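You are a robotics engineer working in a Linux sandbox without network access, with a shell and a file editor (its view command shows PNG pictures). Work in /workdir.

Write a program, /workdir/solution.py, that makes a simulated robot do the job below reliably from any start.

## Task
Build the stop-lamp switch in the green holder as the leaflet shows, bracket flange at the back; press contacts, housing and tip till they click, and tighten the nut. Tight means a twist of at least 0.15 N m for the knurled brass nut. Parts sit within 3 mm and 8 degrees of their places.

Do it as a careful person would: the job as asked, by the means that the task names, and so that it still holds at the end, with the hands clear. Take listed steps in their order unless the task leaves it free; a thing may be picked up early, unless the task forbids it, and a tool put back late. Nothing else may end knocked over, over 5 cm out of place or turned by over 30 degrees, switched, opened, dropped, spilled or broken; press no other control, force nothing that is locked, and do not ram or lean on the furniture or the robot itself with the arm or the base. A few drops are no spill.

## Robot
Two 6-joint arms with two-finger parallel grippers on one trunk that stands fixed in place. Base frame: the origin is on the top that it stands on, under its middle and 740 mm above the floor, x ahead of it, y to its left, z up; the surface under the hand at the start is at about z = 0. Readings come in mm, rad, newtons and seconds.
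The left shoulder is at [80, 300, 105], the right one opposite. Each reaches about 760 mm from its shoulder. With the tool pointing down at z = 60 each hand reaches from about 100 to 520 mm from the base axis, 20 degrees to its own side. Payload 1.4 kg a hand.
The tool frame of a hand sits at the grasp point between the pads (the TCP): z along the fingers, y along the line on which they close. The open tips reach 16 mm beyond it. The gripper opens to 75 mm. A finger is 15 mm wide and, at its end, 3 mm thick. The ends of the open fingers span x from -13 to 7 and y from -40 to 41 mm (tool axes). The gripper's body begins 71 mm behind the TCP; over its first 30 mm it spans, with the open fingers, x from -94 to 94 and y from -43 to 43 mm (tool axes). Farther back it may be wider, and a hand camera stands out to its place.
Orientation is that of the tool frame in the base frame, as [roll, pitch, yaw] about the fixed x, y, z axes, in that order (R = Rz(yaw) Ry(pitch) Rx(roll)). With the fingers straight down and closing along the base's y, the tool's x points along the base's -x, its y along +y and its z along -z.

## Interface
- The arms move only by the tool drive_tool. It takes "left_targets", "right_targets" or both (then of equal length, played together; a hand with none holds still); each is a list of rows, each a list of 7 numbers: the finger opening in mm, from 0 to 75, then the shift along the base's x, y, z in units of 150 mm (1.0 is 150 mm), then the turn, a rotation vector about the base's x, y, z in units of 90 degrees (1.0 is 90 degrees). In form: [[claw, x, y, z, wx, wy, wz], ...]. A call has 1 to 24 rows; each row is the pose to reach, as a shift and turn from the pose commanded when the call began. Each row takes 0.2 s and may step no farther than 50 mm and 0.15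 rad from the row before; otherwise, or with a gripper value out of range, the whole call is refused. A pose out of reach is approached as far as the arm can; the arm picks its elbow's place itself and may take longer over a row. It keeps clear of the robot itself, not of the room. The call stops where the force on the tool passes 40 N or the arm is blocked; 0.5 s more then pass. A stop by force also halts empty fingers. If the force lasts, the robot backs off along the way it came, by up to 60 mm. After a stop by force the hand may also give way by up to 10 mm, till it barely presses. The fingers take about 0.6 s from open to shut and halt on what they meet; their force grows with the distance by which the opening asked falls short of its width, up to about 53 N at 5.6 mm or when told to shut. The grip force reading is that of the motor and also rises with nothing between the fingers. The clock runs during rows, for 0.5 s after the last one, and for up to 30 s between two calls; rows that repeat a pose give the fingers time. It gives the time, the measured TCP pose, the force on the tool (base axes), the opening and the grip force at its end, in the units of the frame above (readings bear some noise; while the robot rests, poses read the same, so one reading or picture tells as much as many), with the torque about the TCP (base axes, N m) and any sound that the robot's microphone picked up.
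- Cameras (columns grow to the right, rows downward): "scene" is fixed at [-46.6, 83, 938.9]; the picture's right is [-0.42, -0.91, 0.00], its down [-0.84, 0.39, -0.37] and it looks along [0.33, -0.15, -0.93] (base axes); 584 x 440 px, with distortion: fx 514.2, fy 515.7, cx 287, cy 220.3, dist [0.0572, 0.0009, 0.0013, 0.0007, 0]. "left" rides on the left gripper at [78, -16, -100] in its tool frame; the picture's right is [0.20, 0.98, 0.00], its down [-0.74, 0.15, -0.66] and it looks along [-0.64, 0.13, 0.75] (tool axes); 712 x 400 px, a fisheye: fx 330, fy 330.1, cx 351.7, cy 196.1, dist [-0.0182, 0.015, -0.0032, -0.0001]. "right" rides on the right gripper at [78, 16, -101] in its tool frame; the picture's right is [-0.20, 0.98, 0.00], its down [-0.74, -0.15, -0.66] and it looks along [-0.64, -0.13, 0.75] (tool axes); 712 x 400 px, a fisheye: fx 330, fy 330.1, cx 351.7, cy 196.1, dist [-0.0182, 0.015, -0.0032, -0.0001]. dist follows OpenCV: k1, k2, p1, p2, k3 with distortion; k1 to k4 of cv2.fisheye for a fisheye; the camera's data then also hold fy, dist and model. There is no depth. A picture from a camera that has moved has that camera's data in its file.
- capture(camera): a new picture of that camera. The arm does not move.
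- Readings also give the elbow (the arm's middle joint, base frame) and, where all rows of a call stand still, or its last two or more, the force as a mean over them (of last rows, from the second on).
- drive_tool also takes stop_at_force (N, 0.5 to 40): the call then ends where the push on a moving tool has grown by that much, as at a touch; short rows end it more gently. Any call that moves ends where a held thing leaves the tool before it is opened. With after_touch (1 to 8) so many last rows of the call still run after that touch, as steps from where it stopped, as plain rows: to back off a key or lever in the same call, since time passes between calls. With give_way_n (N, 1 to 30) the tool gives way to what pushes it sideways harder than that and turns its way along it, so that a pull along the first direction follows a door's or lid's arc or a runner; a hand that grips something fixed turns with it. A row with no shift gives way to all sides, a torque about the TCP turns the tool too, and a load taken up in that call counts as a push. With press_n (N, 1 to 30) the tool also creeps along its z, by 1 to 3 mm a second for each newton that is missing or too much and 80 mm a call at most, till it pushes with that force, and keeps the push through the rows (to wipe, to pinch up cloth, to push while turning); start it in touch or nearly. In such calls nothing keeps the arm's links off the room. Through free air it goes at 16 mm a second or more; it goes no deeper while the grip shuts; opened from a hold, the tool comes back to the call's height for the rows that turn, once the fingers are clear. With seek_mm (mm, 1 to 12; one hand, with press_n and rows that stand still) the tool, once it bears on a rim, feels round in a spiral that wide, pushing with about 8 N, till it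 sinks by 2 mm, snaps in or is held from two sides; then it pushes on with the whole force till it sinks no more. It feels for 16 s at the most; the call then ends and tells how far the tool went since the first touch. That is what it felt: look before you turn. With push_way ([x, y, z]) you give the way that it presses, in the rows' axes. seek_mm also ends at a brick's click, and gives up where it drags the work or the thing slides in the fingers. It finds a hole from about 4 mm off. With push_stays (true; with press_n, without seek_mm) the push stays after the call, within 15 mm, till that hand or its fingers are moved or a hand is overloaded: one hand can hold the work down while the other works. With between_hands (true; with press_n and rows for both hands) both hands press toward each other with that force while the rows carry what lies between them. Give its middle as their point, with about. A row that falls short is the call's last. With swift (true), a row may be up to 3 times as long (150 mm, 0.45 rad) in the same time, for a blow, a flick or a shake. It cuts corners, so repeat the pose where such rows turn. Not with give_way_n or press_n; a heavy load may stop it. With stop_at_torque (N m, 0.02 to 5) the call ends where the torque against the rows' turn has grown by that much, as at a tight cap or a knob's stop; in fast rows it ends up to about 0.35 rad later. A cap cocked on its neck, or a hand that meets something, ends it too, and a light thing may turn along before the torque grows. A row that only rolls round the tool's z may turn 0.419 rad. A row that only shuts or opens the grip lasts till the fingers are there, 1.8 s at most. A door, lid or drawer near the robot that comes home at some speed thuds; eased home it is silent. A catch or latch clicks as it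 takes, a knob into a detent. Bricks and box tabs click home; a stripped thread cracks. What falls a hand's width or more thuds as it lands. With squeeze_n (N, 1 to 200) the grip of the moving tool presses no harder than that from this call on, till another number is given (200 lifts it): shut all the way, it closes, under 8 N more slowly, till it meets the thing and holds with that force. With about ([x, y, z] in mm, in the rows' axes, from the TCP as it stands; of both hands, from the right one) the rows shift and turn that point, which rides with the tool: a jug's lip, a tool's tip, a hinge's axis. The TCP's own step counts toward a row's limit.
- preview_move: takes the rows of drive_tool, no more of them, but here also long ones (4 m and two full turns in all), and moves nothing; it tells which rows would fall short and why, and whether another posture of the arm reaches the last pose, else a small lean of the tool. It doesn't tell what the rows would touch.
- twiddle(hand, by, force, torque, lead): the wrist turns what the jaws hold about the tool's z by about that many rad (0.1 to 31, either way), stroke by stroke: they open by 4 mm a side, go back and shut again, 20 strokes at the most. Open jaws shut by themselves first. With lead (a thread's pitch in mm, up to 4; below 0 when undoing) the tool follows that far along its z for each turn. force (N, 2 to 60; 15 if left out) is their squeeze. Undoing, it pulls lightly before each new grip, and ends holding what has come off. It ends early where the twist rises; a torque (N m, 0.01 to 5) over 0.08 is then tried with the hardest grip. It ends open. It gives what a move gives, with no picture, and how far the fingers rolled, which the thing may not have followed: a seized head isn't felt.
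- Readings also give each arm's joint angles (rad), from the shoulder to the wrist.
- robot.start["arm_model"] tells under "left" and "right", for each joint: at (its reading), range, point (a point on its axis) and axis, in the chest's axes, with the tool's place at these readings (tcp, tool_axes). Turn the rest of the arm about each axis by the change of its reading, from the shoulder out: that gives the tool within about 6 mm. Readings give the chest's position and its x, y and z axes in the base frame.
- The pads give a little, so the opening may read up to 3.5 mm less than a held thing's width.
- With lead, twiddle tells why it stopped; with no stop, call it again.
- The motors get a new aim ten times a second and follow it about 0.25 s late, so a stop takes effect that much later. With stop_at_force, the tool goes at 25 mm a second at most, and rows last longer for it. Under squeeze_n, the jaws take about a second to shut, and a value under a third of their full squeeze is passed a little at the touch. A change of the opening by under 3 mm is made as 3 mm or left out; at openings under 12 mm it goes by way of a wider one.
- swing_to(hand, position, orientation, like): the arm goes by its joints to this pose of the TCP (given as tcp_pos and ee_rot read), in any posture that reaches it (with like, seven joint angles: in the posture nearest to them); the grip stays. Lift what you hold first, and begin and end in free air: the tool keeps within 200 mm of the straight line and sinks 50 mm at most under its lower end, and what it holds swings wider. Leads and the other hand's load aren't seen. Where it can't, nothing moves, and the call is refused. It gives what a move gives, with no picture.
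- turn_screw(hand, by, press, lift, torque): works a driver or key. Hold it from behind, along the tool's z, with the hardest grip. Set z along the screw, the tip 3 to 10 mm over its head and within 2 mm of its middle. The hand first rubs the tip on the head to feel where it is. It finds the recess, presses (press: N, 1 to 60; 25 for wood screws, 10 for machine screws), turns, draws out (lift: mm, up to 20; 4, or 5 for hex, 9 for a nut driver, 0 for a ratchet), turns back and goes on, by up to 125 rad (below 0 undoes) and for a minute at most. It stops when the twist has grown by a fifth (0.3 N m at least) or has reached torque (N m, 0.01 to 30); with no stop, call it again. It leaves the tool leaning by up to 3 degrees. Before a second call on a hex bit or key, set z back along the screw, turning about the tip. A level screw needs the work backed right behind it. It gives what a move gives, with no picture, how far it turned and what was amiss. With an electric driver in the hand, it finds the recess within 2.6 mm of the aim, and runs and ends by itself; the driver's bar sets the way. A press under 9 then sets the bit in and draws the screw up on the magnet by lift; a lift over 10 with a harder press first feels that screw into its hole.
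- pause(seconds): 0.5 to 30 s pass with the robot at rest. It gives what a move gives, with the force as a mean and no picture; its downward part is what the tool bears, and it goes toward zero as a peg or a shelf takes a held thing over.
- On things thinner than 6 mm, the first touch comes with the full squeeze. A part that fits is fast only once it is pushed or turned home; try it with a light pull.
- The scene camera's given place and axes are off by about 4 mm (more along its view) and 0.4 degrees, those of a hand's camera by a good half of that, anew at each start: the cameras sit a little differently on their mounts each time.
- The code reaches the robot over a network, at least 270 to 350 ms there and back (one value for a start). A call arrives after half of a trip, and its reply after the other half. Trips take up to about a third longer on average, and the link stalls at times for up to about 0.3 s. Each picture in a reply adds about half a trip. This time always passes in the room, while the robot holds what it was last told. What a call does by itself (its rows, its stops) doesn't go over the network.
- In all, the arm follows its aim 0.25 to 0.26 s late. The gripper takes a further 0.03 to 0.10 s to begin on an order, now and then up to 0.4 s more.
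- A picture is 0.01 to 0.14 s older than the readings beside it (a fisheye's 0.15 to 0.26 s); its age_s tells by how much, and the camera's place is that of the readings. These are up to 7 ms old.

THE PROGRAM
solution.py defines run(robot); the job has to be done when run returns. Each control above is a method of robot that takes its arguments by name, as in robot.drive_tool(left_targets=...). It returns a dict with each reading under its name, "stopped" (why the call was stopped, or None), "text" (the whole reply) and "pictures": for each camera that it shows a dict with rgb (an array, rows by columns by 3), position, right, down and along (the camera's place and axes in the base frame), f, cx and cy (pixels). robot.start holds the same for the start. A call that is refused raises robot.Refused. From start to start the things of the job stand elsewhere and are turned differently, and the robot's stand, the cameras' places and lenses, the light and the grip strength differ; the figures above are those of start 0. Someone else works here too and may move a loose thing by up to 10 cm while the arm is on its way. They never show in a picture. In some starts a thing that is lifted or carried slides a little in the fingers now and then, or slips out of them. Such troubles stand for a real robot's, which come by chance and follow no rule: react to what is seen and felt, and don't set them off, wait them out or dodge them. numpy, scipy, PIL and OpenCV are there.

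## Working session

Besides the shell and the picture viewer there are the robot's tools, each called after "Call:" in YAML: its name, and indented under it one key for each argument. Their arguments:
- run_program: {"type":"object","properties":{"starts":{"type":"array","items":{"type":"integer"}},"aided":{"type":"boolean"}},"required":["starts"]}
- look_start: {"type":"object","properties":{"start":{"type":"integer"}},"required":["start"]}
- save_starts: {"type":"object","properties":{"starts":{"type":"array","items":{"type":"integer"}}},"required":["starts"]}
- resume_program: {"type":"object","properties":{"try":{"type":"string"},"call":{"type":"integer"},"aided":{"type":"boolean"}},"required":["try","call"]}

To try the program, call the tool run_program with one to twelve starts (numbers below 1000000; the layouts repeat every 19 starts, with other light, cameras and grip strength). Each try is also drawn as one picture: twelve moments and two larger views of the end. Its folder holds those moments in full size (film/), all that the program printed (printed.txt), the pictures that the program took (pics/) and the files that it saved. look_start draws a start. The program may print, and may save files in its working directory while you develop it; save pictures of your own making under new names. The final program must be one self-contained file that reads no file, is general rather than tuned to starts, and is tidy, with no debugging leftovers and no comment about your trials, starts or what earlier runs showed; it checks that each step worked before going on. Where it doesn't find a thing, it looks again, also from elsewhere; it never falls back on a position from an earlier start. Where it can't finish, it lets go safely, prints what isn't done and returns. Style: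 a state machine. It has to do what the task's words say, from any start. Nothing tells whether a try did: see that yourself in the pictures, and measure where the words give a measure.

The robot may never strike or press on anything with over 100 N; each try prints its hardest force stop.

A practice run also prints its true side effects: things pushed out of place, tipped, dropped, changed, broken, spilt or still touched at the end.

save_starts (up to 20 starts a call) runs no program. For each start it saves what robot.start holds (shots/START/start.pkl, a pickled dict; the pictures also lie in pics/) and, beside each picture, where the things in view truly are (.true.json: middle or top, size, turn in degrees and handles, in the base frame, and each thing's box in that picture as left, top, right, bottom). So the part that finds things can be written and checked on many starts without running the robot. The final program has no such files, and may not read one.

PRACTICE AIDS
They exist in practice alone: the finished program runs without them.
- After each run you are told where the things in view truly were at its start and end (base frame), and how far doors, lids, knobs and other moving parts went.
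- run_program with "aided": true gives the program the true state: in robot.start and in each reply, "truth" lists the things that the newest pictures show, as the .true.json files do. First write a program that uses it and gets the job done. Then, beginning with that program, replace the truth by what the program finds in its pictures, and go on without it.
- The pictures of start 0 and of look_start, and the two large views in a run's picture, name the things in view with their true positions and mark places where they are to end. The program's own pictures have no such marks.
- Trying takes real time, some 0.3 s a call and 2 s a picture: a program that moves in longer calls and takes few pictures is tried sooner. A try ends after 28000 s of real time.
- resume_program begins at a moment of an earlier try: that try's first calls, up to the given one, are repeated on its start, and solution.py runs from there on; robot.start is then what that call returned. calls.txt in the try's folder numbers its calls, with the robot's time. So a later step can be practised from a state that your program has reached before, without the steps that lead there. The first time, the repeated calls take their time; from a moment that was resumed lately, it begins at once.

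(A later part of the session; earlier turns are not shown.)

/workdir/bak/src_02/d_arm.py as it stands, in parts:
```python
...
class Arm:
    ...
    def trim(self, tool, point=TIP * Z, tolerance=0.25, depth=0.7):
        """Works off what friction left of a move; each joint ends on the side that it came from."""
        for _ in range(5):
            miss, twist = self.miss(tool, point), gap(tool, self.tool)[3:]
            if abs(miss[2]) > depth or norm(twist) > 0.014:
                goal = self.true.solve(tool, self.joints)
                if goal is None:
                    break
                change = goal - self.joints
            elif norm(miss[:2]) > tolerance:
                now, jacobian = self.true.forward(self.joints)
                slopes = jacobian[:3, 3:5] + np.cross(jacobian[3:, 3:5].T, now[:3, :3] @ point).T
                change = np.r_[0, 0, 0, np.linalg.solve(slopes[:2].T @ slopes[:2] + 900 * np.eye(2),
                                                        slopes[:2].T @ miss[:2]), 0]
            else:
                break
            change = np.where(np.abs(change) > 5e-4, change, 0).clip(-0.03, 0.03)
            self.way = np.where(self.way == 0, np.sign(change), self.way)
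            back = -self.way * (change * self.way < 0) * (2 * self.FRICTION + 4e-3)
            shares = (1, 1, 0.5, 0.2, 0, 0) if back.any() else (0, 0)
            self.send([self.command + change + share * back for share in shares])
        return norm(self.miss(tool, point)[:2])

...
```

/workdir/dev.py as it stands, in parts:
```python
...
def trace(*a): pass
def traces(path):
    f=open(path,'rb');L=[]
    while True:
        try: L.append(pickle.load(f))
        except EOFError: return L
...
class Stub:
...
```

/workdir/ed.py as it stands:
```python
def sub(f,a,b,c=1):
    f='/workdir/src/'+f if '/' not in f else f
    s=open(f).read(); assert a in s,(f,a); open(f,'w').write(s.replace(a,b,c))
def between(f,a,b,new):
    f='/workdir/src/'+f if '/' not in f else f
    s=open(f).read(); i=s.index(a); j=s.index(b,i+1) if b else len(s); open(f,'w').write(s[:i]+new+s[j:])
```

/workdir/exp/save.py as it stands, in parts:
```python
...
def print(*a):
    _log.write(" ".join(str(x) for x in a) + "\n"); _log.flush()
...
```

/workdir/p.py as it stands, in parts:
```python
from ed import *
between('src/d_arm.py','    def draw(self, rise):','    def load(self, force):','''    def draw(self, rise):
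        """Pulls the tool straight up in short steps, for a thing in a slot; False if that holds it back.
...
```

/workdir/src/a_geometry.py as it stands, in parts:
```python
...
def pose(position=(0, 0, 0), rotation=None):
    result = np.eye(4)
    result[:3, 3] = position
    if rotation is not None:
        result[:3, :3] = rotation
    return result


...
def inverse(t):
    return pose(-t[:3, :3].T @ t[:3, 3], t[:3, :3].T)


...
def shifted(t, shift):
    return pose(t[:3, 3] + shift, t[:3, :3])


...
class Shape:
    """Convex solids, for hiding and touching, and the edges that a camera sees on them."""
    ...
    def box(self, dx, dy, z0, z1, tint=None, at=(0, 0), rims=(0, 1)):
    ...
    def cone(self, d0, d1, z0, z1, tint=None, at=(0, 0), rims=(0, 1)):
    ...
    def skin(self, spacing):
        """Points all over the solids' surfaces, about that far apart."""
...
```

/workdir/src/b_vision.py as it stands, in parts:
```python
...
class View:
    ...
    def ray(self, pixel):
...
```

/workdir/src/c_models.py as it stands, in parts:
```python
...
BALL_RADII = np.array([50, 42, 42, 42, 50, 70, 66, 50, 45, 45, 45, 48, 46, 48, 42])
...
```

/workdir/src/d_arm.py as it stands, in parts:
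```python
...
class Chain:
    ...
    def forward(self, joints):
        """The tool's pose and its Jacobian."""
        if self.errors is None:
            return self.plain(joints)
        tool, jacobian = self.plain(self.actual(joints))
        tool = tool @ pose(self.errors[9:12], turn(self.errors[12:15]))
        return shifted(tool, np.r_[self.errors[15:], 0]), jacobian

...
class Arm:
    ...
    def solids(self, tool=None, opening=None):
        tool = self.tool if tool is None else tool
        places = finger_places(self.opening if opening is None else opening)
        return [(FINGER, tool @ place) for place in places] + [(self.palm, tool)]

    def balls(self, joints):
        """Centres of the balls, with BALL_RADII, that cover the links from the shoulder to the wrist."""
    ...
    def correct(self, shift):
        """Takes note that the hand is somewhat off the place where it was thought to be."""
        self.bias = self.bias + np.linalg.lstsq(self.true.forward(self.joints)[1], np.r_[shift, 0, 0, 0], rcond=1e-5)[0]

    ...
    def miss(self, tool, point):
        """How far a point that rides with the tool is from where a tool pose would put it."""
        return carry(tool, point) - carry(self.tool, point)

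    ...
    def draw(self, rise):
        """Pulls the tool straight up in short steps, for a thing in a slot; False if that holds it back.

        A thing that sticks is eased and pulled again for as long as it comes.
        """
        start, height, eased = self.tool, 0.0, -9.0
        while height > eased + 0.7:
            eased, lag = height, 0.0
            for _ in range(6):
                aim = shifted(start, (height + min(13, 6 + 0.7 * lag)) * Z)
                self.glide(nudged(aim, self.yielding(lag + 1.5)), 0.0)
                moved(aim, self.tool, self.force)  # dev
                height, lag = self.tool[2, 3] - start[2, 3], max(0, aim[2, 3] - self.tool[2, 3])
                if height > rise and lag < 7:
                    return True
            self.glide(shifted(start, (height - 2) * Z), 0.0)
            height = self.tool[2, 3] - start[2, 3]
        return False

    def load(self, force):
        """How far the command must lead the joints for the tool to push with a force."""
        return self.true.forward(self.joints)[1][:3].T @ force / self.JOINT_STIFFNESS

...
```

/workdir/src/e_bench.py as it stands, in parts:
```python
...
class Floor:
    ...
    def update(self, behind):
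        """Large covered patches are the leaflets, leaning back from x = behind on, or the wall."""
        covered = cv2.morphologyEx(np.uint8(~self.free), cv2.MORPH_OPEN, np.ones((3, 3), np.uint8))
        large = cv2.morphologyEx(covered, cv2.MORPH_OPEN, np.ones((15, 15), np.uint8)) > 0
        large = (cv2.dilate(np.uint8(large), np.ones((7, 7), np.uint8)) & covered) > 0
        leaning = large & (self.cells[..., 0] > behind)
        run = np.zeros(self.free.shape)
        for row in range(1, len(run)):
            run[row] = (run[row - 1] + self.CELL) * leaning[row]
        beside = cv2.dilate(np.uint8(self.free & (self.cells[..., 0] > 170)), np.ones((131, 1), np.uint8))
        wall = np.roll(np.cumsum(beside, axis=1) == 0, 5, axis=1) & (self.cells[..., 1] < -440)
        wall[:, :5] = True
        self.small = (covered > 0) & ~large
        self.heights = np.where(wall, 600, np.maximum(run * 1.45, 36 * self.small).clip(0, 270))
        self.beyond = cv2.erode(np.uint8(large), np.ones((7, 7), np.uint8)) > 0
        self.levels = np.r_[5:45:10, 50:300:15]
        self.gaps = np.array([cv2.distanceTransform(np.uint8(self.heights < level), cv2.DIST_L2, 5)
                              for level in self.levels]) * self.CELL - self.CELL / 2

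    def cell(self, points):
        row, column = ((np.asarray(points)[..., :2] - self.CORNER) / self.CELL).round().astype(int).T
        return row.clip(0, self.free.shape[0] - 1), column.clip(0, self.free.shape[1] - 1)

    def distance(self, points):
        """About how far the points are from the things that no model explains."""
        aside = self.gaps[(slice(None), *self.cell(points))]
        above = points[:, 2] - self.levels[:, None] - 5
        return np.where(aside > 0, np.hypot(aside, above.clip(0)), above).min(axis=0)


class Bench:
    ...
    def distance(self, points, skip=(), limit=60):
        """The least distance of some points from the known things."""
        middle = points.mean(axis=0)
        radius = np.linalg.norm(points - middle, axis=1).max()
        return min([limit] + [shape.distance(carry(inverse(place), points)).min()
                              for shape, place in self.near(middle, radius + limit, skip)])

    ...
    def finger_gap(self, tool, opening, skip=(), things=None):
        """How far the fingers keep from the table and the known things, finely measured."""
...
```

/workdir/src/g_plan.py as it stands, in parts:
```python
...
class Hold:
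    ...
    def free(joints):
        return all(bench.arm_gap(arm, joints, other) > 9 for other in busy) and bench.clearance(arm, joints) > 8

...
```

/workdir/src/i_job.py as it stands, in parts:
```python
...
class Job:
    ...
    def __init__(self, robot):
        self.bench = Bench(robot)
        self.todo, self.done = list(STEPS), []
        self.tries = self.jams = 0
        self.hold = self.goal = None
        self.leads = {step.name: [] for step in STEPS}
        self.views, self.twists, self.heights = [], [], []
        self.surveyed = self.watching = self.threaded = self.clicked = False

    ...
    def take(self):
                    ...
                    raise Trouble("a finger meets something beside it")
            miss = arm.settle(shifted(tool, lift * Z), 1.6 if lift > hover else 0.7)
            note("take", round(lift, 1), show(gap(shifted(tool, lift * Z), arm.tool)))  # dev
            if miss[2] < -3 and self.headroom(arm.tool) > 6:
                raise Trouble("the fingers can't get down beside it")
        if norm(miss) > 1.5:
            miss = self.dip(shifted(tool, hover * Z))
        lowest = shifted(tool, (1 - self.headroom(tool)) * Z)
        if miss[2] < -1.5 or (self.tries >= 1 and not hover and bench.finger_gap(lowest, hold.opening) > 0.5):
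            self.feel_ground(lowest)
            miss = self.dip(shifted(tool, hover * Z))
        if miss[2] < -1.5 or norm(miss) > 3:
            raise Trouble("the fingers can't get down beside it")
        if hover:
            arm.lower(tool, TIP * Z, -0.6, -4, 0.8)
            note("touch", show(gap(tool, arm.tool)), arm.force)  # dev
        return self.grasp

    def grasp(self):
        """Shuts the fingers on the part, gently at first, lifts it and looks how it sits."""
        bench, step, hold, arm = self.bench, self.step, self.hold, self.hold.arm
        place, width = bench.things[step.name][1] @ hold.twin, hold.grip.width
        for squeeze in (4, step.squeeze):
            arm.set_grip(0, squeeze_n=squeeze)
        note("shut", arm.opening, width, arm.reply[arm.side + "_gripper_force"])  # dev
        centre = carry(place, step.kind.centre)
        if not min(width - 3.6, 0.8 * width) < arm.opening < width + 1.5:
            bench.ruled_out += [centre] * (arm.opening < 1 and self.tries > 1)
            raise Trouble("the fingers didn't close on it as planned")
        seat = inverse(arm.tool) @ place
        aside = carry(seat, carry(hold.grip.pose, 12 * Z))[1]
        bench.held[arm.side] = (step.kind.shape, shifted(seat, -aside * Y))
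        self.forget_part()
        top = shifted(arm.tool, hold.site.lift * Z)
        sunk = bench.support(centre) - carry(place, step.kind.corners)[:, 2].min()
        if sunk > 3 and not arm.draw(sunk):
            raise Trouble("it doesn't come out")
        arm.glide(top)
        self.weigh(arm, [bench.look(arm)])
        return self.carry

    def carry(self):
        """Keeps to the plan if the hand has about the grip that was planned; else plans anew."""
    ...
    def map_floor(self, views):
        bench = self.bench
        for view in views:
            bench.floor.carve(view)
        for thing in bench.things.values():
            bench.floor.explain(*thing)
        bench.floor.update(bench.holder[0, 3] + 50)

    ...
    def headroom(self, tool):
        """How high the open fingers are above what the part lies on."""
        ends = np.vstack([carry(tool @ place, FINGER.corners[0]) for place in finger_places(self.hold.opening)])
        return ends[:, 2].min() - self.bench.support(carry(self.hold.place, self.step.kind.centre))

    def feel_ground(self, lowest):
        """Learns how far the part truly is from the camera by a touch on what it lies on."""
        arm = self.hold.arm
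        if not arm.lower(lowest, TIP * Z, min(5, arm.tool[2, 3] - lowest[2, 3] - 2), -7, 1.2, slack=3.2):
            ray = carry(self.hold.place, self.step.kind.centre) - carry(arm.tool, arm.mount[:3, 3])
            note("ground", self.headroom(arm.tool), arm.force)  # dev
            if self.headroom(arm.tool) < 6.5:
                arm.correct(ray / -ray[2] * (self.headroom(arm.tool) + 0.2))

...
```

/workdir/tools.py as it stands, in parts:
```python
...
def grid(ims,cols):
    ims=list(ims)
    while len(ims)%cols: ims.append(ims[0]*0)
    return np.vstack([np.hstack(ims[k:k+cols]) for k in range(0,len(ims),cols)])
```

Call:
resume_program:
  try: "028_start49"
  call: 120

```text
start 49: the program ran to its end; ended at 299 s after 44 calls; force stops 0; side effects: sl contact is still touched; picture: runs/032_start49/film.png
truly, at the start (base frame, mm): white terminal base middle [179.0, -35.0, 14.0], turned -57.0 degrees; steel spring middle [414.0, -33.0, 7.0], turned -129.0 degrees; yellow slider middle [177.0, 38.0, 8.0], turned 74.0 degrees; black plunger middle [376.0, 64.0, 20.0], turned -97.0 degrees; pedal bracket middle [118.0, -135.0, 2.0], turned -79.0 degrees; steel washer middle [263.0, -247.0, 18.0], turned -90.0 degrees; brass contact middle [263.0, 97.0, 20.0], turned -90.0 degrees; blue switch housing middle [346.0, -16.0, 26.0], turned 93.0 degrees; knurled brass nut middle [407.0, -72.0, 5.0], turned 40.0 degrees; red rubber tip middle [354.0, -215.0, 6.0], turned 30.0 degrees; fifth switch plunger middle [405.0, 286.0, 31.0], slid to 0.0 (shut 0.0, open 8.0); white door switch middle [402.0, 287.0, 8.0], turned -20.0 degrees; sixth switch plunger middle [406.0, 225.0, 31.0], slid to 0.0 (shut 0.0, open 8.0); third switch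 plunger middle [325.0, 286.0, 31.0], slid to 0.0 (shut 0.0, open 8.0); white door switch middle [402.0, 224.0, 8.0], turned 7.0 degrees; white door switch middle [322.0, 287.0, 8.0], turned -20.0 degrees
truly, at the end (base frame, mm): white terminal base middle [318.0, -80.0, 25.0], turned -90.0 degrees; steel spring middle [414.0, -33.0, 7.0], turned -129.0 degrees; yellow slider middle [177.0, 38.0, 8.0], turned 74.0 degrees; black plunger middle [376.0, 64.0, 20.0], turned -97.0 degrees; pedal bracket middle [118.0, -135.0, 2.0], turned -79.0 degrees; brass contact middle [263.0, 97.0, 20.0], turned -90.0 degrees; brass contact middle [264.0, 58.0, 40.0], turned -86.0 degrees; blue switch housing middle [346.0, -16.0, 26.0], turned 93.0 degrees; knurled brass nut middle [407.0, -72.0, 5.0], turned 40.0 degrees; red rubber tip middle [354.0, -215.0, 6.0], turned 30.0 degrees; first switch plunger middle [246.0, 289.0, 31.0], slid to 0.0 (shut 0.0, open 8.0); white door switch middle [242.0, 289.0, 8.0], turned 13.0 degrees; third switch plunger middle [325.0, 286.0, 31.0], slid to 0.0 (shut 0.0, open 8.0); white door switch middle [322.0, 287.0, 8.0], turned -20.0 degrees; second switch plunger middle [246.0, 224.0, 31.0], slid to 0.0 (shut 0.0, open 8.0); white door switch middle [242.0, 224.0, 8.0], turned 1.0 degrees
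truly, parts that move: fifth switch plunger slides from 0 (shut) to 8 (open) mm: 0 at the start, 0 to 0 on the way, 0 at the end; sixth switch plunger slides from 0 (shut) to 8 (open) mm: 0 at the start, 0 to 0 on the way, 0 at the end; third switch plunger slides from 0 (shut) to 8 (open) mm: 0 at the start, 0 to 0 on the way, 0 at the end; first switch plunger slides from 0 (shut) to 8 (open) mm: 0 at the start, 0 to 0 on the way, 0 at the end; second switch plunger slides from 0 (shut) to 8 (open) mm: 0 at the start, 0 to 0 on the way, 0 at the end
True
```

```bash
cd /workdir && cat runs/032_start49/log.txt | cut -c1-1500
```

```text
[164] moves 48:1.1,-1.2,-4.1(-6N) 53:0.6,-1.0,-8.1(-14N) 57:0.8,-1.2,-10.5(-16N) 59:0.5,-0.9,-12.6(-24N) 60:0.8,-1.3,-12.5(-18N) 60:-0.2,-1.0,-12.1(-17N) 50:0.2,-0.9,-4.4(-15N) 55:1.1,-1.4,-7.3(-12N) 59:0.7,-1.2,-10.6(-21N) 61:0.8,-1.3,-12.5(-26N) 62:0.9,-1.6,-12.4(-16N) 62:0.5,-0.7,-12.2(-21N) 53:-0.3,-0.2,-3.9(-6N) 57:0.1,-0.7,-8.1(-16N) 61:0.1,-0.7,-10.6(-20N) 63:0.2,-0.7,-12.2(-26N) 64:0.1,-1.0,-12.9(-24N) 64:0.2,-1.1,-12.7(-20N) 54:0.1,-0.4,-4.2(-12N) 59:0.6,-1.3,-7.5(-14N) 63:0.5,-0.9,-10.3(-21N) 66:1.0,-1.4,-12.3(-31N) 66:-0.4,-0.6,-12.2(-16N) 67:-0.0,-0.9,-12.4(-18N) 56:0.6,-0.8,-3.8(-7N) 61:0.5,-1.1,-7.9(-22N) 65:0.0,-0.8,-10.4(-19N) 68:0.0,-0.9,-12.3(-26N) 68:-0.4,-1.0,-12.1(-15N) 69:-0.1,-1.0,-12.6(-17N) 59:-0.0,-0.9,-4.4(-15N) 63:0.1,-0.7,-7.3(-13N) 67:0.1,-0.7,-10.3(-20N) 70:0.3,-0.8,-12.7(-30N) 70:-0.2,-0.8,-12.2(-16N) 71:-0.2,-0.9,-12.6(-20N) 62:-0.3,-1.9,1.0
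[164] x
```

```bash
cd /workdir && sed -i 's/            for _ in range(6):\n                aim = shifted(start/XX/' src/d_arm.py && python3 - <<'EOF'
from ed import *
sub('d_arm.py','''            for _ in range(6):
                aim = shifted(start''','''            for _ in range(5):
                aim = shifted(start''')
EOF
W=250 ./lg 028 57 | grep -v "EXTRA\|check \|== \|register\|\] take\|moves" | awk -F'[][]' '$2>292' | head -90
```

```text
[294] locate right contact 3 [(0.91, '<-52.1 145.1 5.9 t0 y-0>'), (0.9, '<-52.1 145.1 5.9 t0 y-0>'), (0.06, '<-54.8 96.6 5.9 t0 y-0>')]
[298] inspect right contact 0.8 <-53.0 146.5 5.9 t0 y-0>
[298] way 19.0 5616 46 {right <-53.0 146.5 5.9 t0 y180> c12.3 lean38 cl180 w10 o19 d0.0 tip[ 0.  -3.4 21.4]} {right <-0.2 -9.2 15.3 t0 y-180> c6.8 lean38 cl180 w10 o15 d0.0 tip[ 0.  -3.4 21.4]}
[300] sight 0.23 True (2.0 0.1 0.0 | -0.0 0.0 -0.0)
[300] TROUBLE take it isn't where it was
[308] locate right contact 2 [(0.85, '<-52.2 144.4 5.9 t0 y-0>'), (0.84, '<-52.2 144.3 5.9 t0 y-0>')]
[312] inspect right contact 0.9 <-53.0 142.8 5.9 t0 y-0>
[312] way 22.7 5613 48 {right <-53.0 142.8 5.9 t0 y180> c22.7 lean0 cl180 w10 o19 d0.0 tip[ 0.  -0.8 20. ]} {right <-0.4 -9.4 16.0 t0 y-180> c0.0 lean0 cl-180 w10 o15 d0.0 tip[ 0.  -0.8 20. ]}
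[314] sight 0.69 True (2.0 0.5 0.0 | -0.0 0.0 -0.0)
[316] sight 0.69 True (0.1 1.5 0.0 | -0.0 0.0 -0.0)
[318] sight 0.64 True (-0.3 -0.3 -0.0 | 0.0 0.1 -0.0)
[327] ground 0.2198185819676901 [1.3 1.9 7.6]
[331] shut 0.0 9.8 35.4
[331] TROUBLE grasp the fingers didn't close on it as planned
[341] locate right contact 2 [(0.86, '<-52.4 144.7 5.9 t0 y-0>'), (0.85, '<-52.4 144.6 5.9 t0 y-0>')]
[343] locate right contact 3 [(0.28, '<-44.7 139.2 5.9 t0 y-0>'), (0.27, '<-45.2 139.1 5.9 t0 y-0>'), (0.07, '<-59.1 80.3 5.9 t0 y-0>')]
[345] locate right contact 2 [(0.85, '<-55.4 145.3 5.9 t0 y-0>'), (0.83, '<-55.3 145.3 5.9 t0 y-0>')]
[347] locate right contact 3 [(0.76, '<-49.1 139.1 5.9 t0 y-0>'), (0.72, '<-49.3 139.1 5.9 t0 y0>'), (0.01, '<-54.0 81.8 5.9 t0 y-0>')]
[349] locate right contact 3 [(0.8, '<-49.7 142.5 5.9 t0 y-0>'), (0.8, '<-49.7 142.5 5.9 t0 y-0>'), (0.22, '<-53.7 95.5 5.9 t0 y0>')]
[351] locate right contact 1 [(0.09, '<-66.1 80.0 5.9 t0 y-0>')]
[353] locate right contact 0 []
[355] locate right contact 0 []
[357] locate right contact 1 [(0.35, '<184.2 -182.6 0.5 t90 y100>')]
[359] locate right contact 0 []
[361] locate right contact 1 [(0.31, '<-43.8 159.6 5.9 t0 y-0>')]
[363] locate right contact 0 []
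[365] locate right contact 5 [(0.74, '<-51.7 139.3 21.8 t90 y163>'), (0.33, '<-46.1 156.7 5.9 t0 y-0>'), (0.33, '<-46.1 156.7 5.9 t0 y-0>')]
[369] leaning 0.26 0.56 <-50.3 136.9 45.7 t172 y-5>
[369] inspect right contact 0.53 <-50.3 136.9 45.7 t172 y-5>
[369] way inf 101966 62
[369] TROUBLE plan no grip fits
[377] locate right contact 3 [(0.89, '<-52.8 143.9 5.9 t0 y-0>'), (0.88, '<-52.8 143.9 5.9 t0 y-0>'), (0.06, '<-54.6 96.6 5.9 t0 y-0>')]
[379] locate plunger 7 [(0.76, '<-38.5 75.6 6.0 t95 y-16>'), (0.24, '<-80.4 -115.2 10.9 t95 y-177>'), (0.23, '<-36.8 32.9 14.0 t95 y6>')]
[379] review plunger <-38.5 75.6 6.0 t95 y-16>
[379] locate right contact 3 [(0.27, '<-44.7 139.8 5.9 t0 y0>'), (0.26, '<-44.5 139.9 5.9 t0 y-0>'), (0.13, '<-58.8 79.6 5.9 t0 y-0>')]
[381] locate right contact 3 [(0.81, '<-55.5 144.1 5.9 t0 y-0>'), (0.8, '<-55.5 144.0 5.9 t0 y-0>'), (0.09, '<-58.7 97.9 5.9 t0 y-0>')]
[383] locate right contact 3 [(0.77, '<-48.6 139.6 5.9 t0 y0>'), (0.75, '<-48.5 139.6 5.9 t0 y-0>'), (0.02, '<-54.5 81.7 5.9 t0 y-0>')]
[385] locate right contact 3 [(0.79, '<-49.4 143.0 5.9 t0 y-0>'), (0.78, '<-49.4 143.0 5.9 t0 y-0>'), (0.19, '<-53.4 95.6 5.9 t0 y0>')]
[387] locate right contact 1 [(0.02, '<-58.2 79.6 5.9 t0 y-0>')]
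[389] locate right contact 0 []
[391] locate right contact 0 []
[393] locate right contact 1 [(0.39, '<187.0 -181.4 0.5 t90 y98>')]
[395] locate right contact 0 []
[397] locate right contact 0 []
[399] locate right contact 0 []
[401] locate right contact 5 [(0.75, '<-51.8 139.2 21.8 t90 y162>'), (0.33, '<-46.1 156.2 5.9 t0 y-0>'), (0.33, '<-46.0 156.2 5.9 t0 y-0>')]
[403] locate right contact 0 []
[405] locate right contact 5 [(0.78, '<-52.3 136.0 21.8 t90 y-176>'), (0.35, '<-53.3 152.8 5.9 t0 y-0>'), (0.35, '<-53.3 152.8 5.9 t0 y-0>')]
[407] locate right contact 4 [(0.64, '<-47.6 131.5 5.4 t90 y46>'), (0.33, '<-46.1 131.1 5.9 t0 y0>'), (0.33, '<-45.7 130.8 5.9 t0 y0>')]
[412] inspect right contact 0.08 <-28.1 142.0 0.5 t90 y1>
[416] inspect right contact 0.87 <-53.1 144.1 5.9 t0 y-0>
[416] way 28.3 23757 70 {left <-53.1 144.1 5.9 t0 y-0> c4.8 lean52 cl-0 w10 o19 d0.0 tip[ 0.  -2.5 23.6]} {left <-49.9 153.8 21.8 t90 y-90> c8.8 lean38 cl-90 w10 o15 d0.0 tip[ 0.  -2.5 23.6]} {right <-49.9 153.8 21.8 t90 y90> c6.9 lean53 cl90 w10 o19
[419] sight 0.54 True (1.9 -0.7 0.1 | 0.0 0.1 -0.0)
[421] sight 0.62 True (0.1 0.7 -0.2 | -0.0 -0.0 -0.0)
[424] sight 0.43 True (-1.9 0.6 -0.4 | -0.0 -0.0 -0.0)
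[441] ground 2.051387563572746 [ 1.  -0.7  7.9]
[450] shut 8.4 9.8 53.6
[455] weigh 1 0.45 0.93 59 (0.4 2.3 0.1 | -1.9 0.2 4.0) 8.4
[455] weigh 1 0.38 0.96 76 (3.0 0.5 6.4 | -1.2 -6.8 1.0) 8.4
[455] weigh 1 0.41 0.96 74 (2.9 0.6 6.8 | -1.0 -7.2 1.2) 8.4
[455] carry {left <-49.9 153.8 21.8 t90 y-90> c8.8 lean38 cl-90 w10 o15 d0.0 tip[ 0.  -2.5 23.6]}
[458] weigh 1 0.46 0.94 59 (0.1 0.0 -0.1 | 0.6 0.2 -0.2) 8.4
[458] weigh 1 0.8 0.94 71 (5.2 -1.5 -7.2 | 1.2 8.2 -3.4) 8.4
[462] way 14.7 5736 8 {right <-49.9 153.8 21.8 t90 y90> c6.9 lean53 cl90 w10 o19 d0.0 tip[ 0.   0.9 22. ]} {right <-0.1 -9.1 15.2 t0 y0> c7.8 lean38 cl0 w10 o15 d0.0 tip[ 0.   0.9 22. ]}
[466] sight 0.76 True (3.4 -0.4 0.4 | 0.1 -0.1 -5.4)
[469] sight 0.57 True (0.2 1.1 -0.0 | 0.0 -0.1 -2.2)
[470] way 22.5 5749 54 {left <-46.2 154.5 21.9 t90 y82> c2.5 lean8 cl82 w10 o19 d0.0 tip[ 0.  -0.3 22.1]} {left <-49.9 113.8 21.8 t90 y90> c5.4 lean8 cl90 w10 o15 d0.0 tip[ 0.  -0.3 22.1]} {right <-49.9 113.8 21.8 t90 y90> c6.9 lean53 cl90 w10 o19 d0
[473] sight 0.78 True (-1.5 -0.7 -0.1 | 0.0 -0.0 1.8)
[476] sight 0.73 True (0.2 0.0 -0.0 | 0.0 0.0 0.4)
[478] sight 0.78 True (-0.1 1.4 -0.1 | 0.0 0.1 0.3)
[482] touch (0.3 -0.7 -1.2 | 0.1 0.0 0.0) [ 1.3 -1.  12.1]
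[483] shut 8.4 9.8 52.7
[485] weigh 1 0.94 0.93 36 (-0.0 0.5 -0.2 | -1.5 -0.3 0.3) 8.4
[485] carry {left <-49.9 113.8 21.8 t90 y90> c5.4 lean8 cl90 w10 o15 d0.0 tip[ 0.  -0.3 22.1]}
[487] weigh 1 0.94 0.94 35 (0.0 -0.1 -0.0 | 1.2 0.0 0.2) 8.4
[497] way 14.7 5742 8 {right <-49.9 113.8 21.8 t90 y90> c6.9 lean53 cl90 w10 o19 d0.0 tip[ 0.   0.9 22. ]} {right <-0.1 -9.1 15.2 t0 y0> c7.8 lean38 cl0 w10 o15 d0.0 tip[ 0.   0.9 22. ]}
[500] sight 0.76 True (0.8 1.3 -0.0 | 0.0 0.2 -0.3)
[503] sight 0.56 True (0.2 -0.1 0.1 | -0.0 -0.0 -0.1)
[510] sight 0.56 True (-0.3 -0.4 -0.1 | 0.0 -0.1 -0.8)
[517] ground -3.7996988113935437 [-7.1 -4.3 11.6]
[518] STOPPED drive_tool stopped in row 9 (right hand): the force on the tool passed its limit at 45 N (the readings are from after the stop); the commanded pose is now the measured one
[518] TROUBLE take stopped in row 9 (right hand): the force on the tool passed its limit at 45 N (the readings are from after the stop); the commanded pose is now the measured one
[528] anchor right [  7.8  24.1 -47.6  47.6  -9.7  -9. ] _joint angles: [1.098, 0.461, 0.0, 1.253, 1.379, 1.573, -0.689]
[529] locate right contact 2 [(0.78, '<-51.9 145.4 5.9 t0 y-0>'), (0.05, '<-64.2 104.9 5.9 t0 y-0>')]
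[531] locate right contact 4 [(0.86, '<-51.4 115.1 21.8 t90 y-90>'), (0.48, '<-47.1 139.1 5.9 t0 y-0>'), (0.26, '<-44.7 140.0 5.9 t0 y0>')]
[535] inspect right contact 0.88 <-51.6 115.3 21.8 t90 y-90>
[535] way 16.4 5746 13 {right <-51.6 115.3 21.8 t90 y90> c8.7 lean52 cl90 w10 o19 d0.0 tip[ 0.   0.9 22. ]} {right <-0.3 -9.4 15.3 t0 y1> c7.7 lean38 cl0 w10 o15 d0.0 tip[ 0.   0.9 22. ]}
[537] sight 0.78 True (0.2 -0.3 -0.0 | 0.0 0.1 -0.2)
[539] sight 0.6 True (0.4 0.1 0.1 | 0.0 -0.1 0.5)
[541] sight 0.58 True (-0.1 1.0 0.0 | 0.0 -0.2 1.0)
```

```bash
cd /workdir && cat > t4.py <<'EOF'
from dev import *
job=load(sorted(glob.glob('runs/028_start57/ck/*'))[-1],Stub())['job']; b=job.bench
L=traces('runs/028_start57/trace.pkl')
SW=Shape().box(30,22,0,16).cone(8,8,16,40); P=pose((244,224,0)); sk=carry(P,SW.skin(3))
for t in L:
    if t['side']!='left': continue
    arm=b.left; best=99
    for q in list(t['batch'][::2])+[t['read']]:
        tool=arm.true.forward(q)[0]
        d=[s.distance(carry(inverse(p),sk)).min() for s,p in arm.solids(tool,t['reply']['left_opening'])]+[(cdist(arm.balls(q),sk).min(axis=1)-BALL_RADII).min()]
        if min(d)<best: best,dd,tt=min(d),d,tool
    if best<6: print(t['call'],t['state'],np.round(dd,1),tt[:3,3],t['reply']['left_contact_force'])
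f=b.floor; print(f.heights[f.cell(np.array([[244,y,0] for y in range(196,260,4)]))])
EOF
python3 t4.py | awk 'NR%3==1 || /\[ *0\./' | head -30;  W=250 ./lg 028 57 | grep  "way \|TROUB" | awk -F'[][]' '$2>560' | cut -c1-170 | head -30
```

```text
420 take [ 88.   88.   -3.  102.2] [273.03  82.11  52.4 ] [-0.2, -0.7, 1.6]
425 take [ 77.6  77.6 -10.1  90.4] [273.26  83.43  42.2 ] [0.2, -4.1, 17.4]
428 take [69.5 69.5 -8.  83.5] [272.57  89.87  33.92] [-0.1, -1.3, 2.6]
431 take [ 76.2  76.2 -11.8  89.6] [269.41  87.7   40.81] [0.2, -0.3, -2.1]
433 take [ 72.8  72.8 -11.5  85.5] [270.15  85.83  36.3 ] [0.8, -0.6, 3.1]
434 take [ 73.3  73.3 -10.5  86.1] [271.34  85.54  36.77] [-1.0, 1.0, 3.3]
437 take [ 73.2  73.2 -10.9  86.2] [270.67  86.51  36.99] [-0.9, -0.2, 0.4]
440 take [ 72.7  72.7 -10.   85.7] [272.93  86.12  36.59] [0.6, -1.1, 8.8]
443 take [ 68.1  68.1 -10.5  84.8] [268.22 103.29  45.32] [-3.0, -0.1, -0.5]
446 take [ 63.7  63.7 -11.3  80.2] [267.93 104.86  40.38] [2.5, 0.3, 0.2]
449 take [ 62.8  62.8 -10.5  79.5] [268.03 105.3   38.6 ] [1.1, -0.2, 0.3]
452 grasp [72.1 72.1 -7.7 89.8] [268.69 102.72  50.43] [0.0, -0.4, -2.3]
454 grasp [ 81.3  81.3   2.1 101.7] [269.41 105.09  62.06] [0.4, 0.0, -1.8]
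1166 take [86.4 86.4 -4.6 99.9] [271.35  81.06  50.33] [0.1, 0.6, 2.2]
1167 take [ 88.   88.   -2.8 102.4] [273.66  81.74  53.84] [0.0, -1.7, -0.9]
1169 take [ 87.2  87.2  -3.8 100.9] [271.31  82.23  52.22] [-1.5, 0.9, -0.1]
1171 take [ 76.2  76.2 -12.1  88.5] [268.03  83.4   39.28] [0.8, 0.7, 1.3]
1174 take [ 75.8  75.8 -11.9  87.7] [268.31  82.59  36.78] [1.1, 0.5, 0.9]
1175 take [ 75.3  75.3 -12.   87.1] [268.39  82.46  36.09] [0.5, 2.3, 3.1]
1177 take [ 74.3  74.3 -12.4  86. ] [268.11  82.75  35.61] [-0.1, 4.4, 8.9]
1180 take [ 72.8  72.8 -13.6  85.4] [267.06  87.83  38.22] [2.9, -0.1, -0.3]
1183 park [ 79.6  79.6 -10.7  92.7] [267.33  85.67  46.05] [0.5, -0.6, -2.2]
[0. 0. 0. 0. 0. 0. 0. 0. 0. 0. 0. 0. 0. 0. 0. 0.]
[585] way 0.4 111 2 {right <-55.0 176.6 6.0 t0 y-180> c0.1 lean8 cl180 w10 o19 d0.0 tip[ 0.  -1.4 20.1]} {right <-0.4 8.7 15.2 t0 y-180> c0.3 lean8 cl180 w10 o15 d0.0 tip
[589] TROUBLE take it isn't where it was
[602] way 0.2 102 2 {right <-52.6 143.0 5.9 t0 y180> c0.2 lean0 cl180 w10 o19 d0.0 tip[ 0.  -0.8 20. ]} {right <-0.4 8.7 15.2 t0 y-180> c0.0 lean0 cl180 w10 o15 d0.0 tip[
[610] TROUBLE take it isn't where it was
[622] way 2.7 102 10 {right <-52.8 142.9 5.9 t0 y180> c2.7 lean0 cl180 w10 o19 d0.0 tip[ 0.  -0.8 20. ]} {right <-0.4 8.7 15.2 t0 y-180> c0.0 lean0 cl180 w10 o15 d0.0 tip
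[644] TROUBLE grasp the fingers didn't close on it as planned
[705] way 7.3 4465 30 {right <-52.4 144.9 5.9 t0 y180> c2.9 lean30 cl180 w10 o19 d0.0 tip[ 0.  -1.1 24.1]} {right <-0.4 8.7 15.2 t0 y-180> c4.3 lean30 cl180 w10 o15 d0.0 
[707] TROUBLE take it isn't where it was
[766] way 8.7 4465 30 {right <-52.4 144.8 5.9 t0 y180> c4.3 lean30 cl180 w10 o19 d0.0 tip[ 0.  -1.9 22.7]} {right <-0.4 8.7 15.2 t0 y-180> c4.3 lean30 cl180 w10 o15 d0.0 
[768] TROUBLE take it isn't where it was
[805] way inf 99026 68
[805] TROUBLE plan no grip fits
[852] way 10.2 4462 32 {right <-52.8 144.4 5.9 t0 y180> c10.2 lean0 cl180 w10 o19 d0.0 tip[ 0.  -0.8 20. ]} {right <-0.4 8.7 15.2 t0 y-180> c0.0 lean0 cl180 w10 o15 d0.0 
[877] TROUBLE grasp the fingers didn't close on it as planned
[934] way 16.2 6763 42 {right <-52.3 144.5 5.9 t0 y180> c11.8 lean30 cl180 w10 o19 d0.0 tip[ 0.  -1.9 22.7]} {right <-0.4 8.7 15.2 t0 y-180> c4.3 lean30 cl180 w10 o15 d0.
[940] TROUBLE take it isn't where it was
[995] way 22.7 6763 48 {right <-52.5 144.6 5.9 t0 y-180> c22.7 lean0 cl180 w10 o19 d0.0 tip[ 0.  -0.8 20. ]} {right <-0.4 8.7 15.2 t0 y-180> c0.0 lean0 cl180 w10 o15 d0.0
[1015] TROUBLE grasp the fingers didn't close on it as planned
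[1052] way inf 99015 63
[1052] TROUBLE plan no grip fits
[1099] way 28.7 24960 52 {right <-53.0 144.4 5.9 t0 y180> c24.3 lean30 cl180 w10 o19 d0.0 tip[ 0.  -1.9 22.7]} {right <-0.4 8.7 15.2 t0 y-180> c4.3 lean30 cl180 w10 o15 d
[1101] TROUBLE take it isn't where it was
[1162] way 31.1 24963 81 {left <-52.7 144.9 5.9 t0 y-0> c4.8 lean52 cl-0 w10 o19 d0.0 tip[ 0.  -2.5 23.6]} {left <-49.9 173.8 21.9 t90 y-90> c8.8 lean38 cl-90 w10 o15 d0.
[1182] TROUBLE grasp the fingers didn't close on it as planned
```

```bash
cd /workdir && cat > t4.py <<'EOF'
from dev import *
ims=[]
for r in (57,44,50,55):
    job=load(sorted(glob.glob('runs/028_start%d/ck/*base_find*'%r))[0],Stub())['job']; b=job.bench; f=b.floor
    im=np.zeros(f.free.shape+(3,),np.uint8); im[f.free]=(200,200,200); im[~f.free]=(90,0,0); im[f.small]=(0,160,0); im[f.heights>36]=(0,0,200)
    ims.append(cv2.resize(im[::-1,::-1][20:,20:],None,fx=2.6,fy=2.6,interpolation=cv2.INTER_NEAREST))
cv2.imwrite('v/a.png',grid(ims,2))
EOF
python3 t4.py
```

```text
(no output)
```

View /workdir/v/a.png

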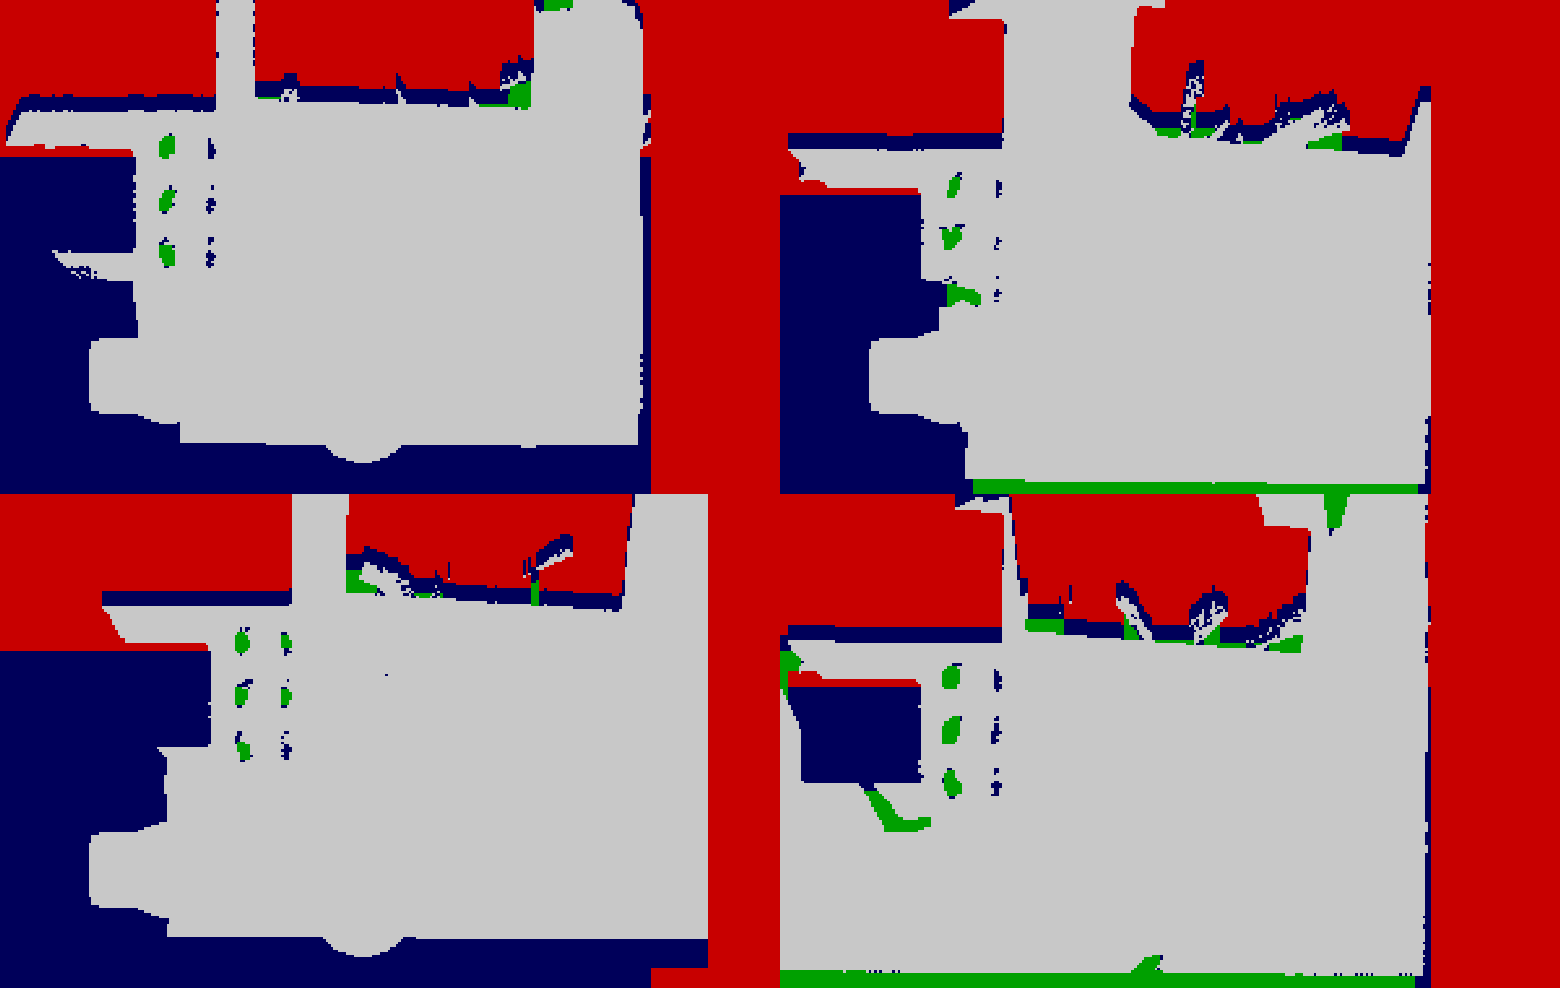

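```bash
cd /workdir && cat > p.py <<'EOF'
from ed import *
sub('e_bench.py','''        self.small = (covered > 0) & ~large
        self.heights = np.where(wall, 600, np.maximum(run * 1.45, 36 * self.small).clip(0, 270))
''','''        thin = np.uint8(~self.free) > cv2.dilate(covered, np.ones((5, 5), np.uint8))
        thin = thin & (cv2.blur(np.float32(thin), (5, 5)) > 0.1)
        small = ((covered > 0) & ~large) | (cv2.dilate(np.uint8(thin), np.ones((5, 5), np.uint8)) > 0)
        self.heights = np.where(wall, 600, np.maximum(run * 1.45, 36 * small).clip(0, 270))
''')
sub('e_bench.py','''        """Large covered patches are the leaflets, leaning back from x = behind on, or the wall."""''','''        """Large covered patches are the leaflets, leaning back from x = behind on, or the wall.

        Thin patches are things whose rims the views have worn away.
        """''')
sub('i_job.py','''        if miss[2] < -1.5 or (self.tries >= 1 and not hover and bench.finger_gap(lowest, hold.opening) > 0.5):
''','''        doubtful = self.misses and not hover and bench.finger_gap(lowest, hold.opening) > 0.5
        if (miss[2] < -1.5 or doubtful) and self.headroom(tool) > -1:
''')
sub('i_job.py','''            if self.headroom(arm.tool) < 6.5:
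                arm.correct(ray / -ray[2] * (self.headroom(arm.tool) + 0.2))''','''            if -3 < self.headroom(arm.tool) < 6.5:
                aside = ray[:2] * -ray[2] / (ray[2] ** 2 + 0.15 * ray[:2] @ ray[:2])
                arm.correct(np.r_[aside, -1] * (self.headroom(arm.tool) + 0.2))''')
sub('i_job.py','''        self.tries = self.jams = 0
        self.hold = self.goal = None
        self.leads''','''        self.tries = self.jams = self.misses = 0
        self.hold = self.goal = None
        self.leads''')
sub('i_job.py','''        self.tries = self.jams = 0
        self.hold = self.goal = None
        self.threaded''','''        self.tries = self.jams = self.misses = 0
        self.hold = self.goal = None
        self.threaded''')
sub('i_job.py','''            bench.ruled_out += [centre] * (arm.opening < 1 and self.tries > 1)
''','''            bench.ruled_out += [centre] * (arm.opening < 1 and self.misses > 1)
            self.misses += 1
''')
EOF
python3 p.py; grep -n "\.small" src/*.py; cat > t4.py <<'EOF'
from dev import *
ims=[]
for r in sorted(glob.glob('runs/02[78]_start*'))[:16]:
    job=load(sorted(glob.glob(r+'/ck/*base_find*'))[0],Stub())['job']; b=job.bench; f=b.floor; job.map_floor([])
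    im=np.zeros(f.free.shape+(3,),np.uint8); im[f.free]=(200,200,200); im[~f.free]=(90,0,0); im[f.heights==36]=(0,160,0); im[f.heights>36]=(0,0,200)
    for n,(s,p) in b.things.items(): im[f.cell(p[:3,3])]=0
    ims.append(cv2.resize(im[::-1,::-1][50:,60:-30],None,fx=1.6,fy=1.6,interpolation=cv2.INTER_NEAREST))
cv2.imwrite('v/a.png',grid(ims,4))
print([ (t['name'],t.get('size')) for t in json.load(open(glob.glob('shots/0/pics/*scene*.true.json')[0]))['things'] if 'switch' in t['name']][:3])
EOF
python3 t4.py
```

```text
[('blue switch housing', [34.0, 28.0, 51.0]), ('fifth switch plunger', None), ('white door switch', [45.0, 18.0, 28.0])]
```

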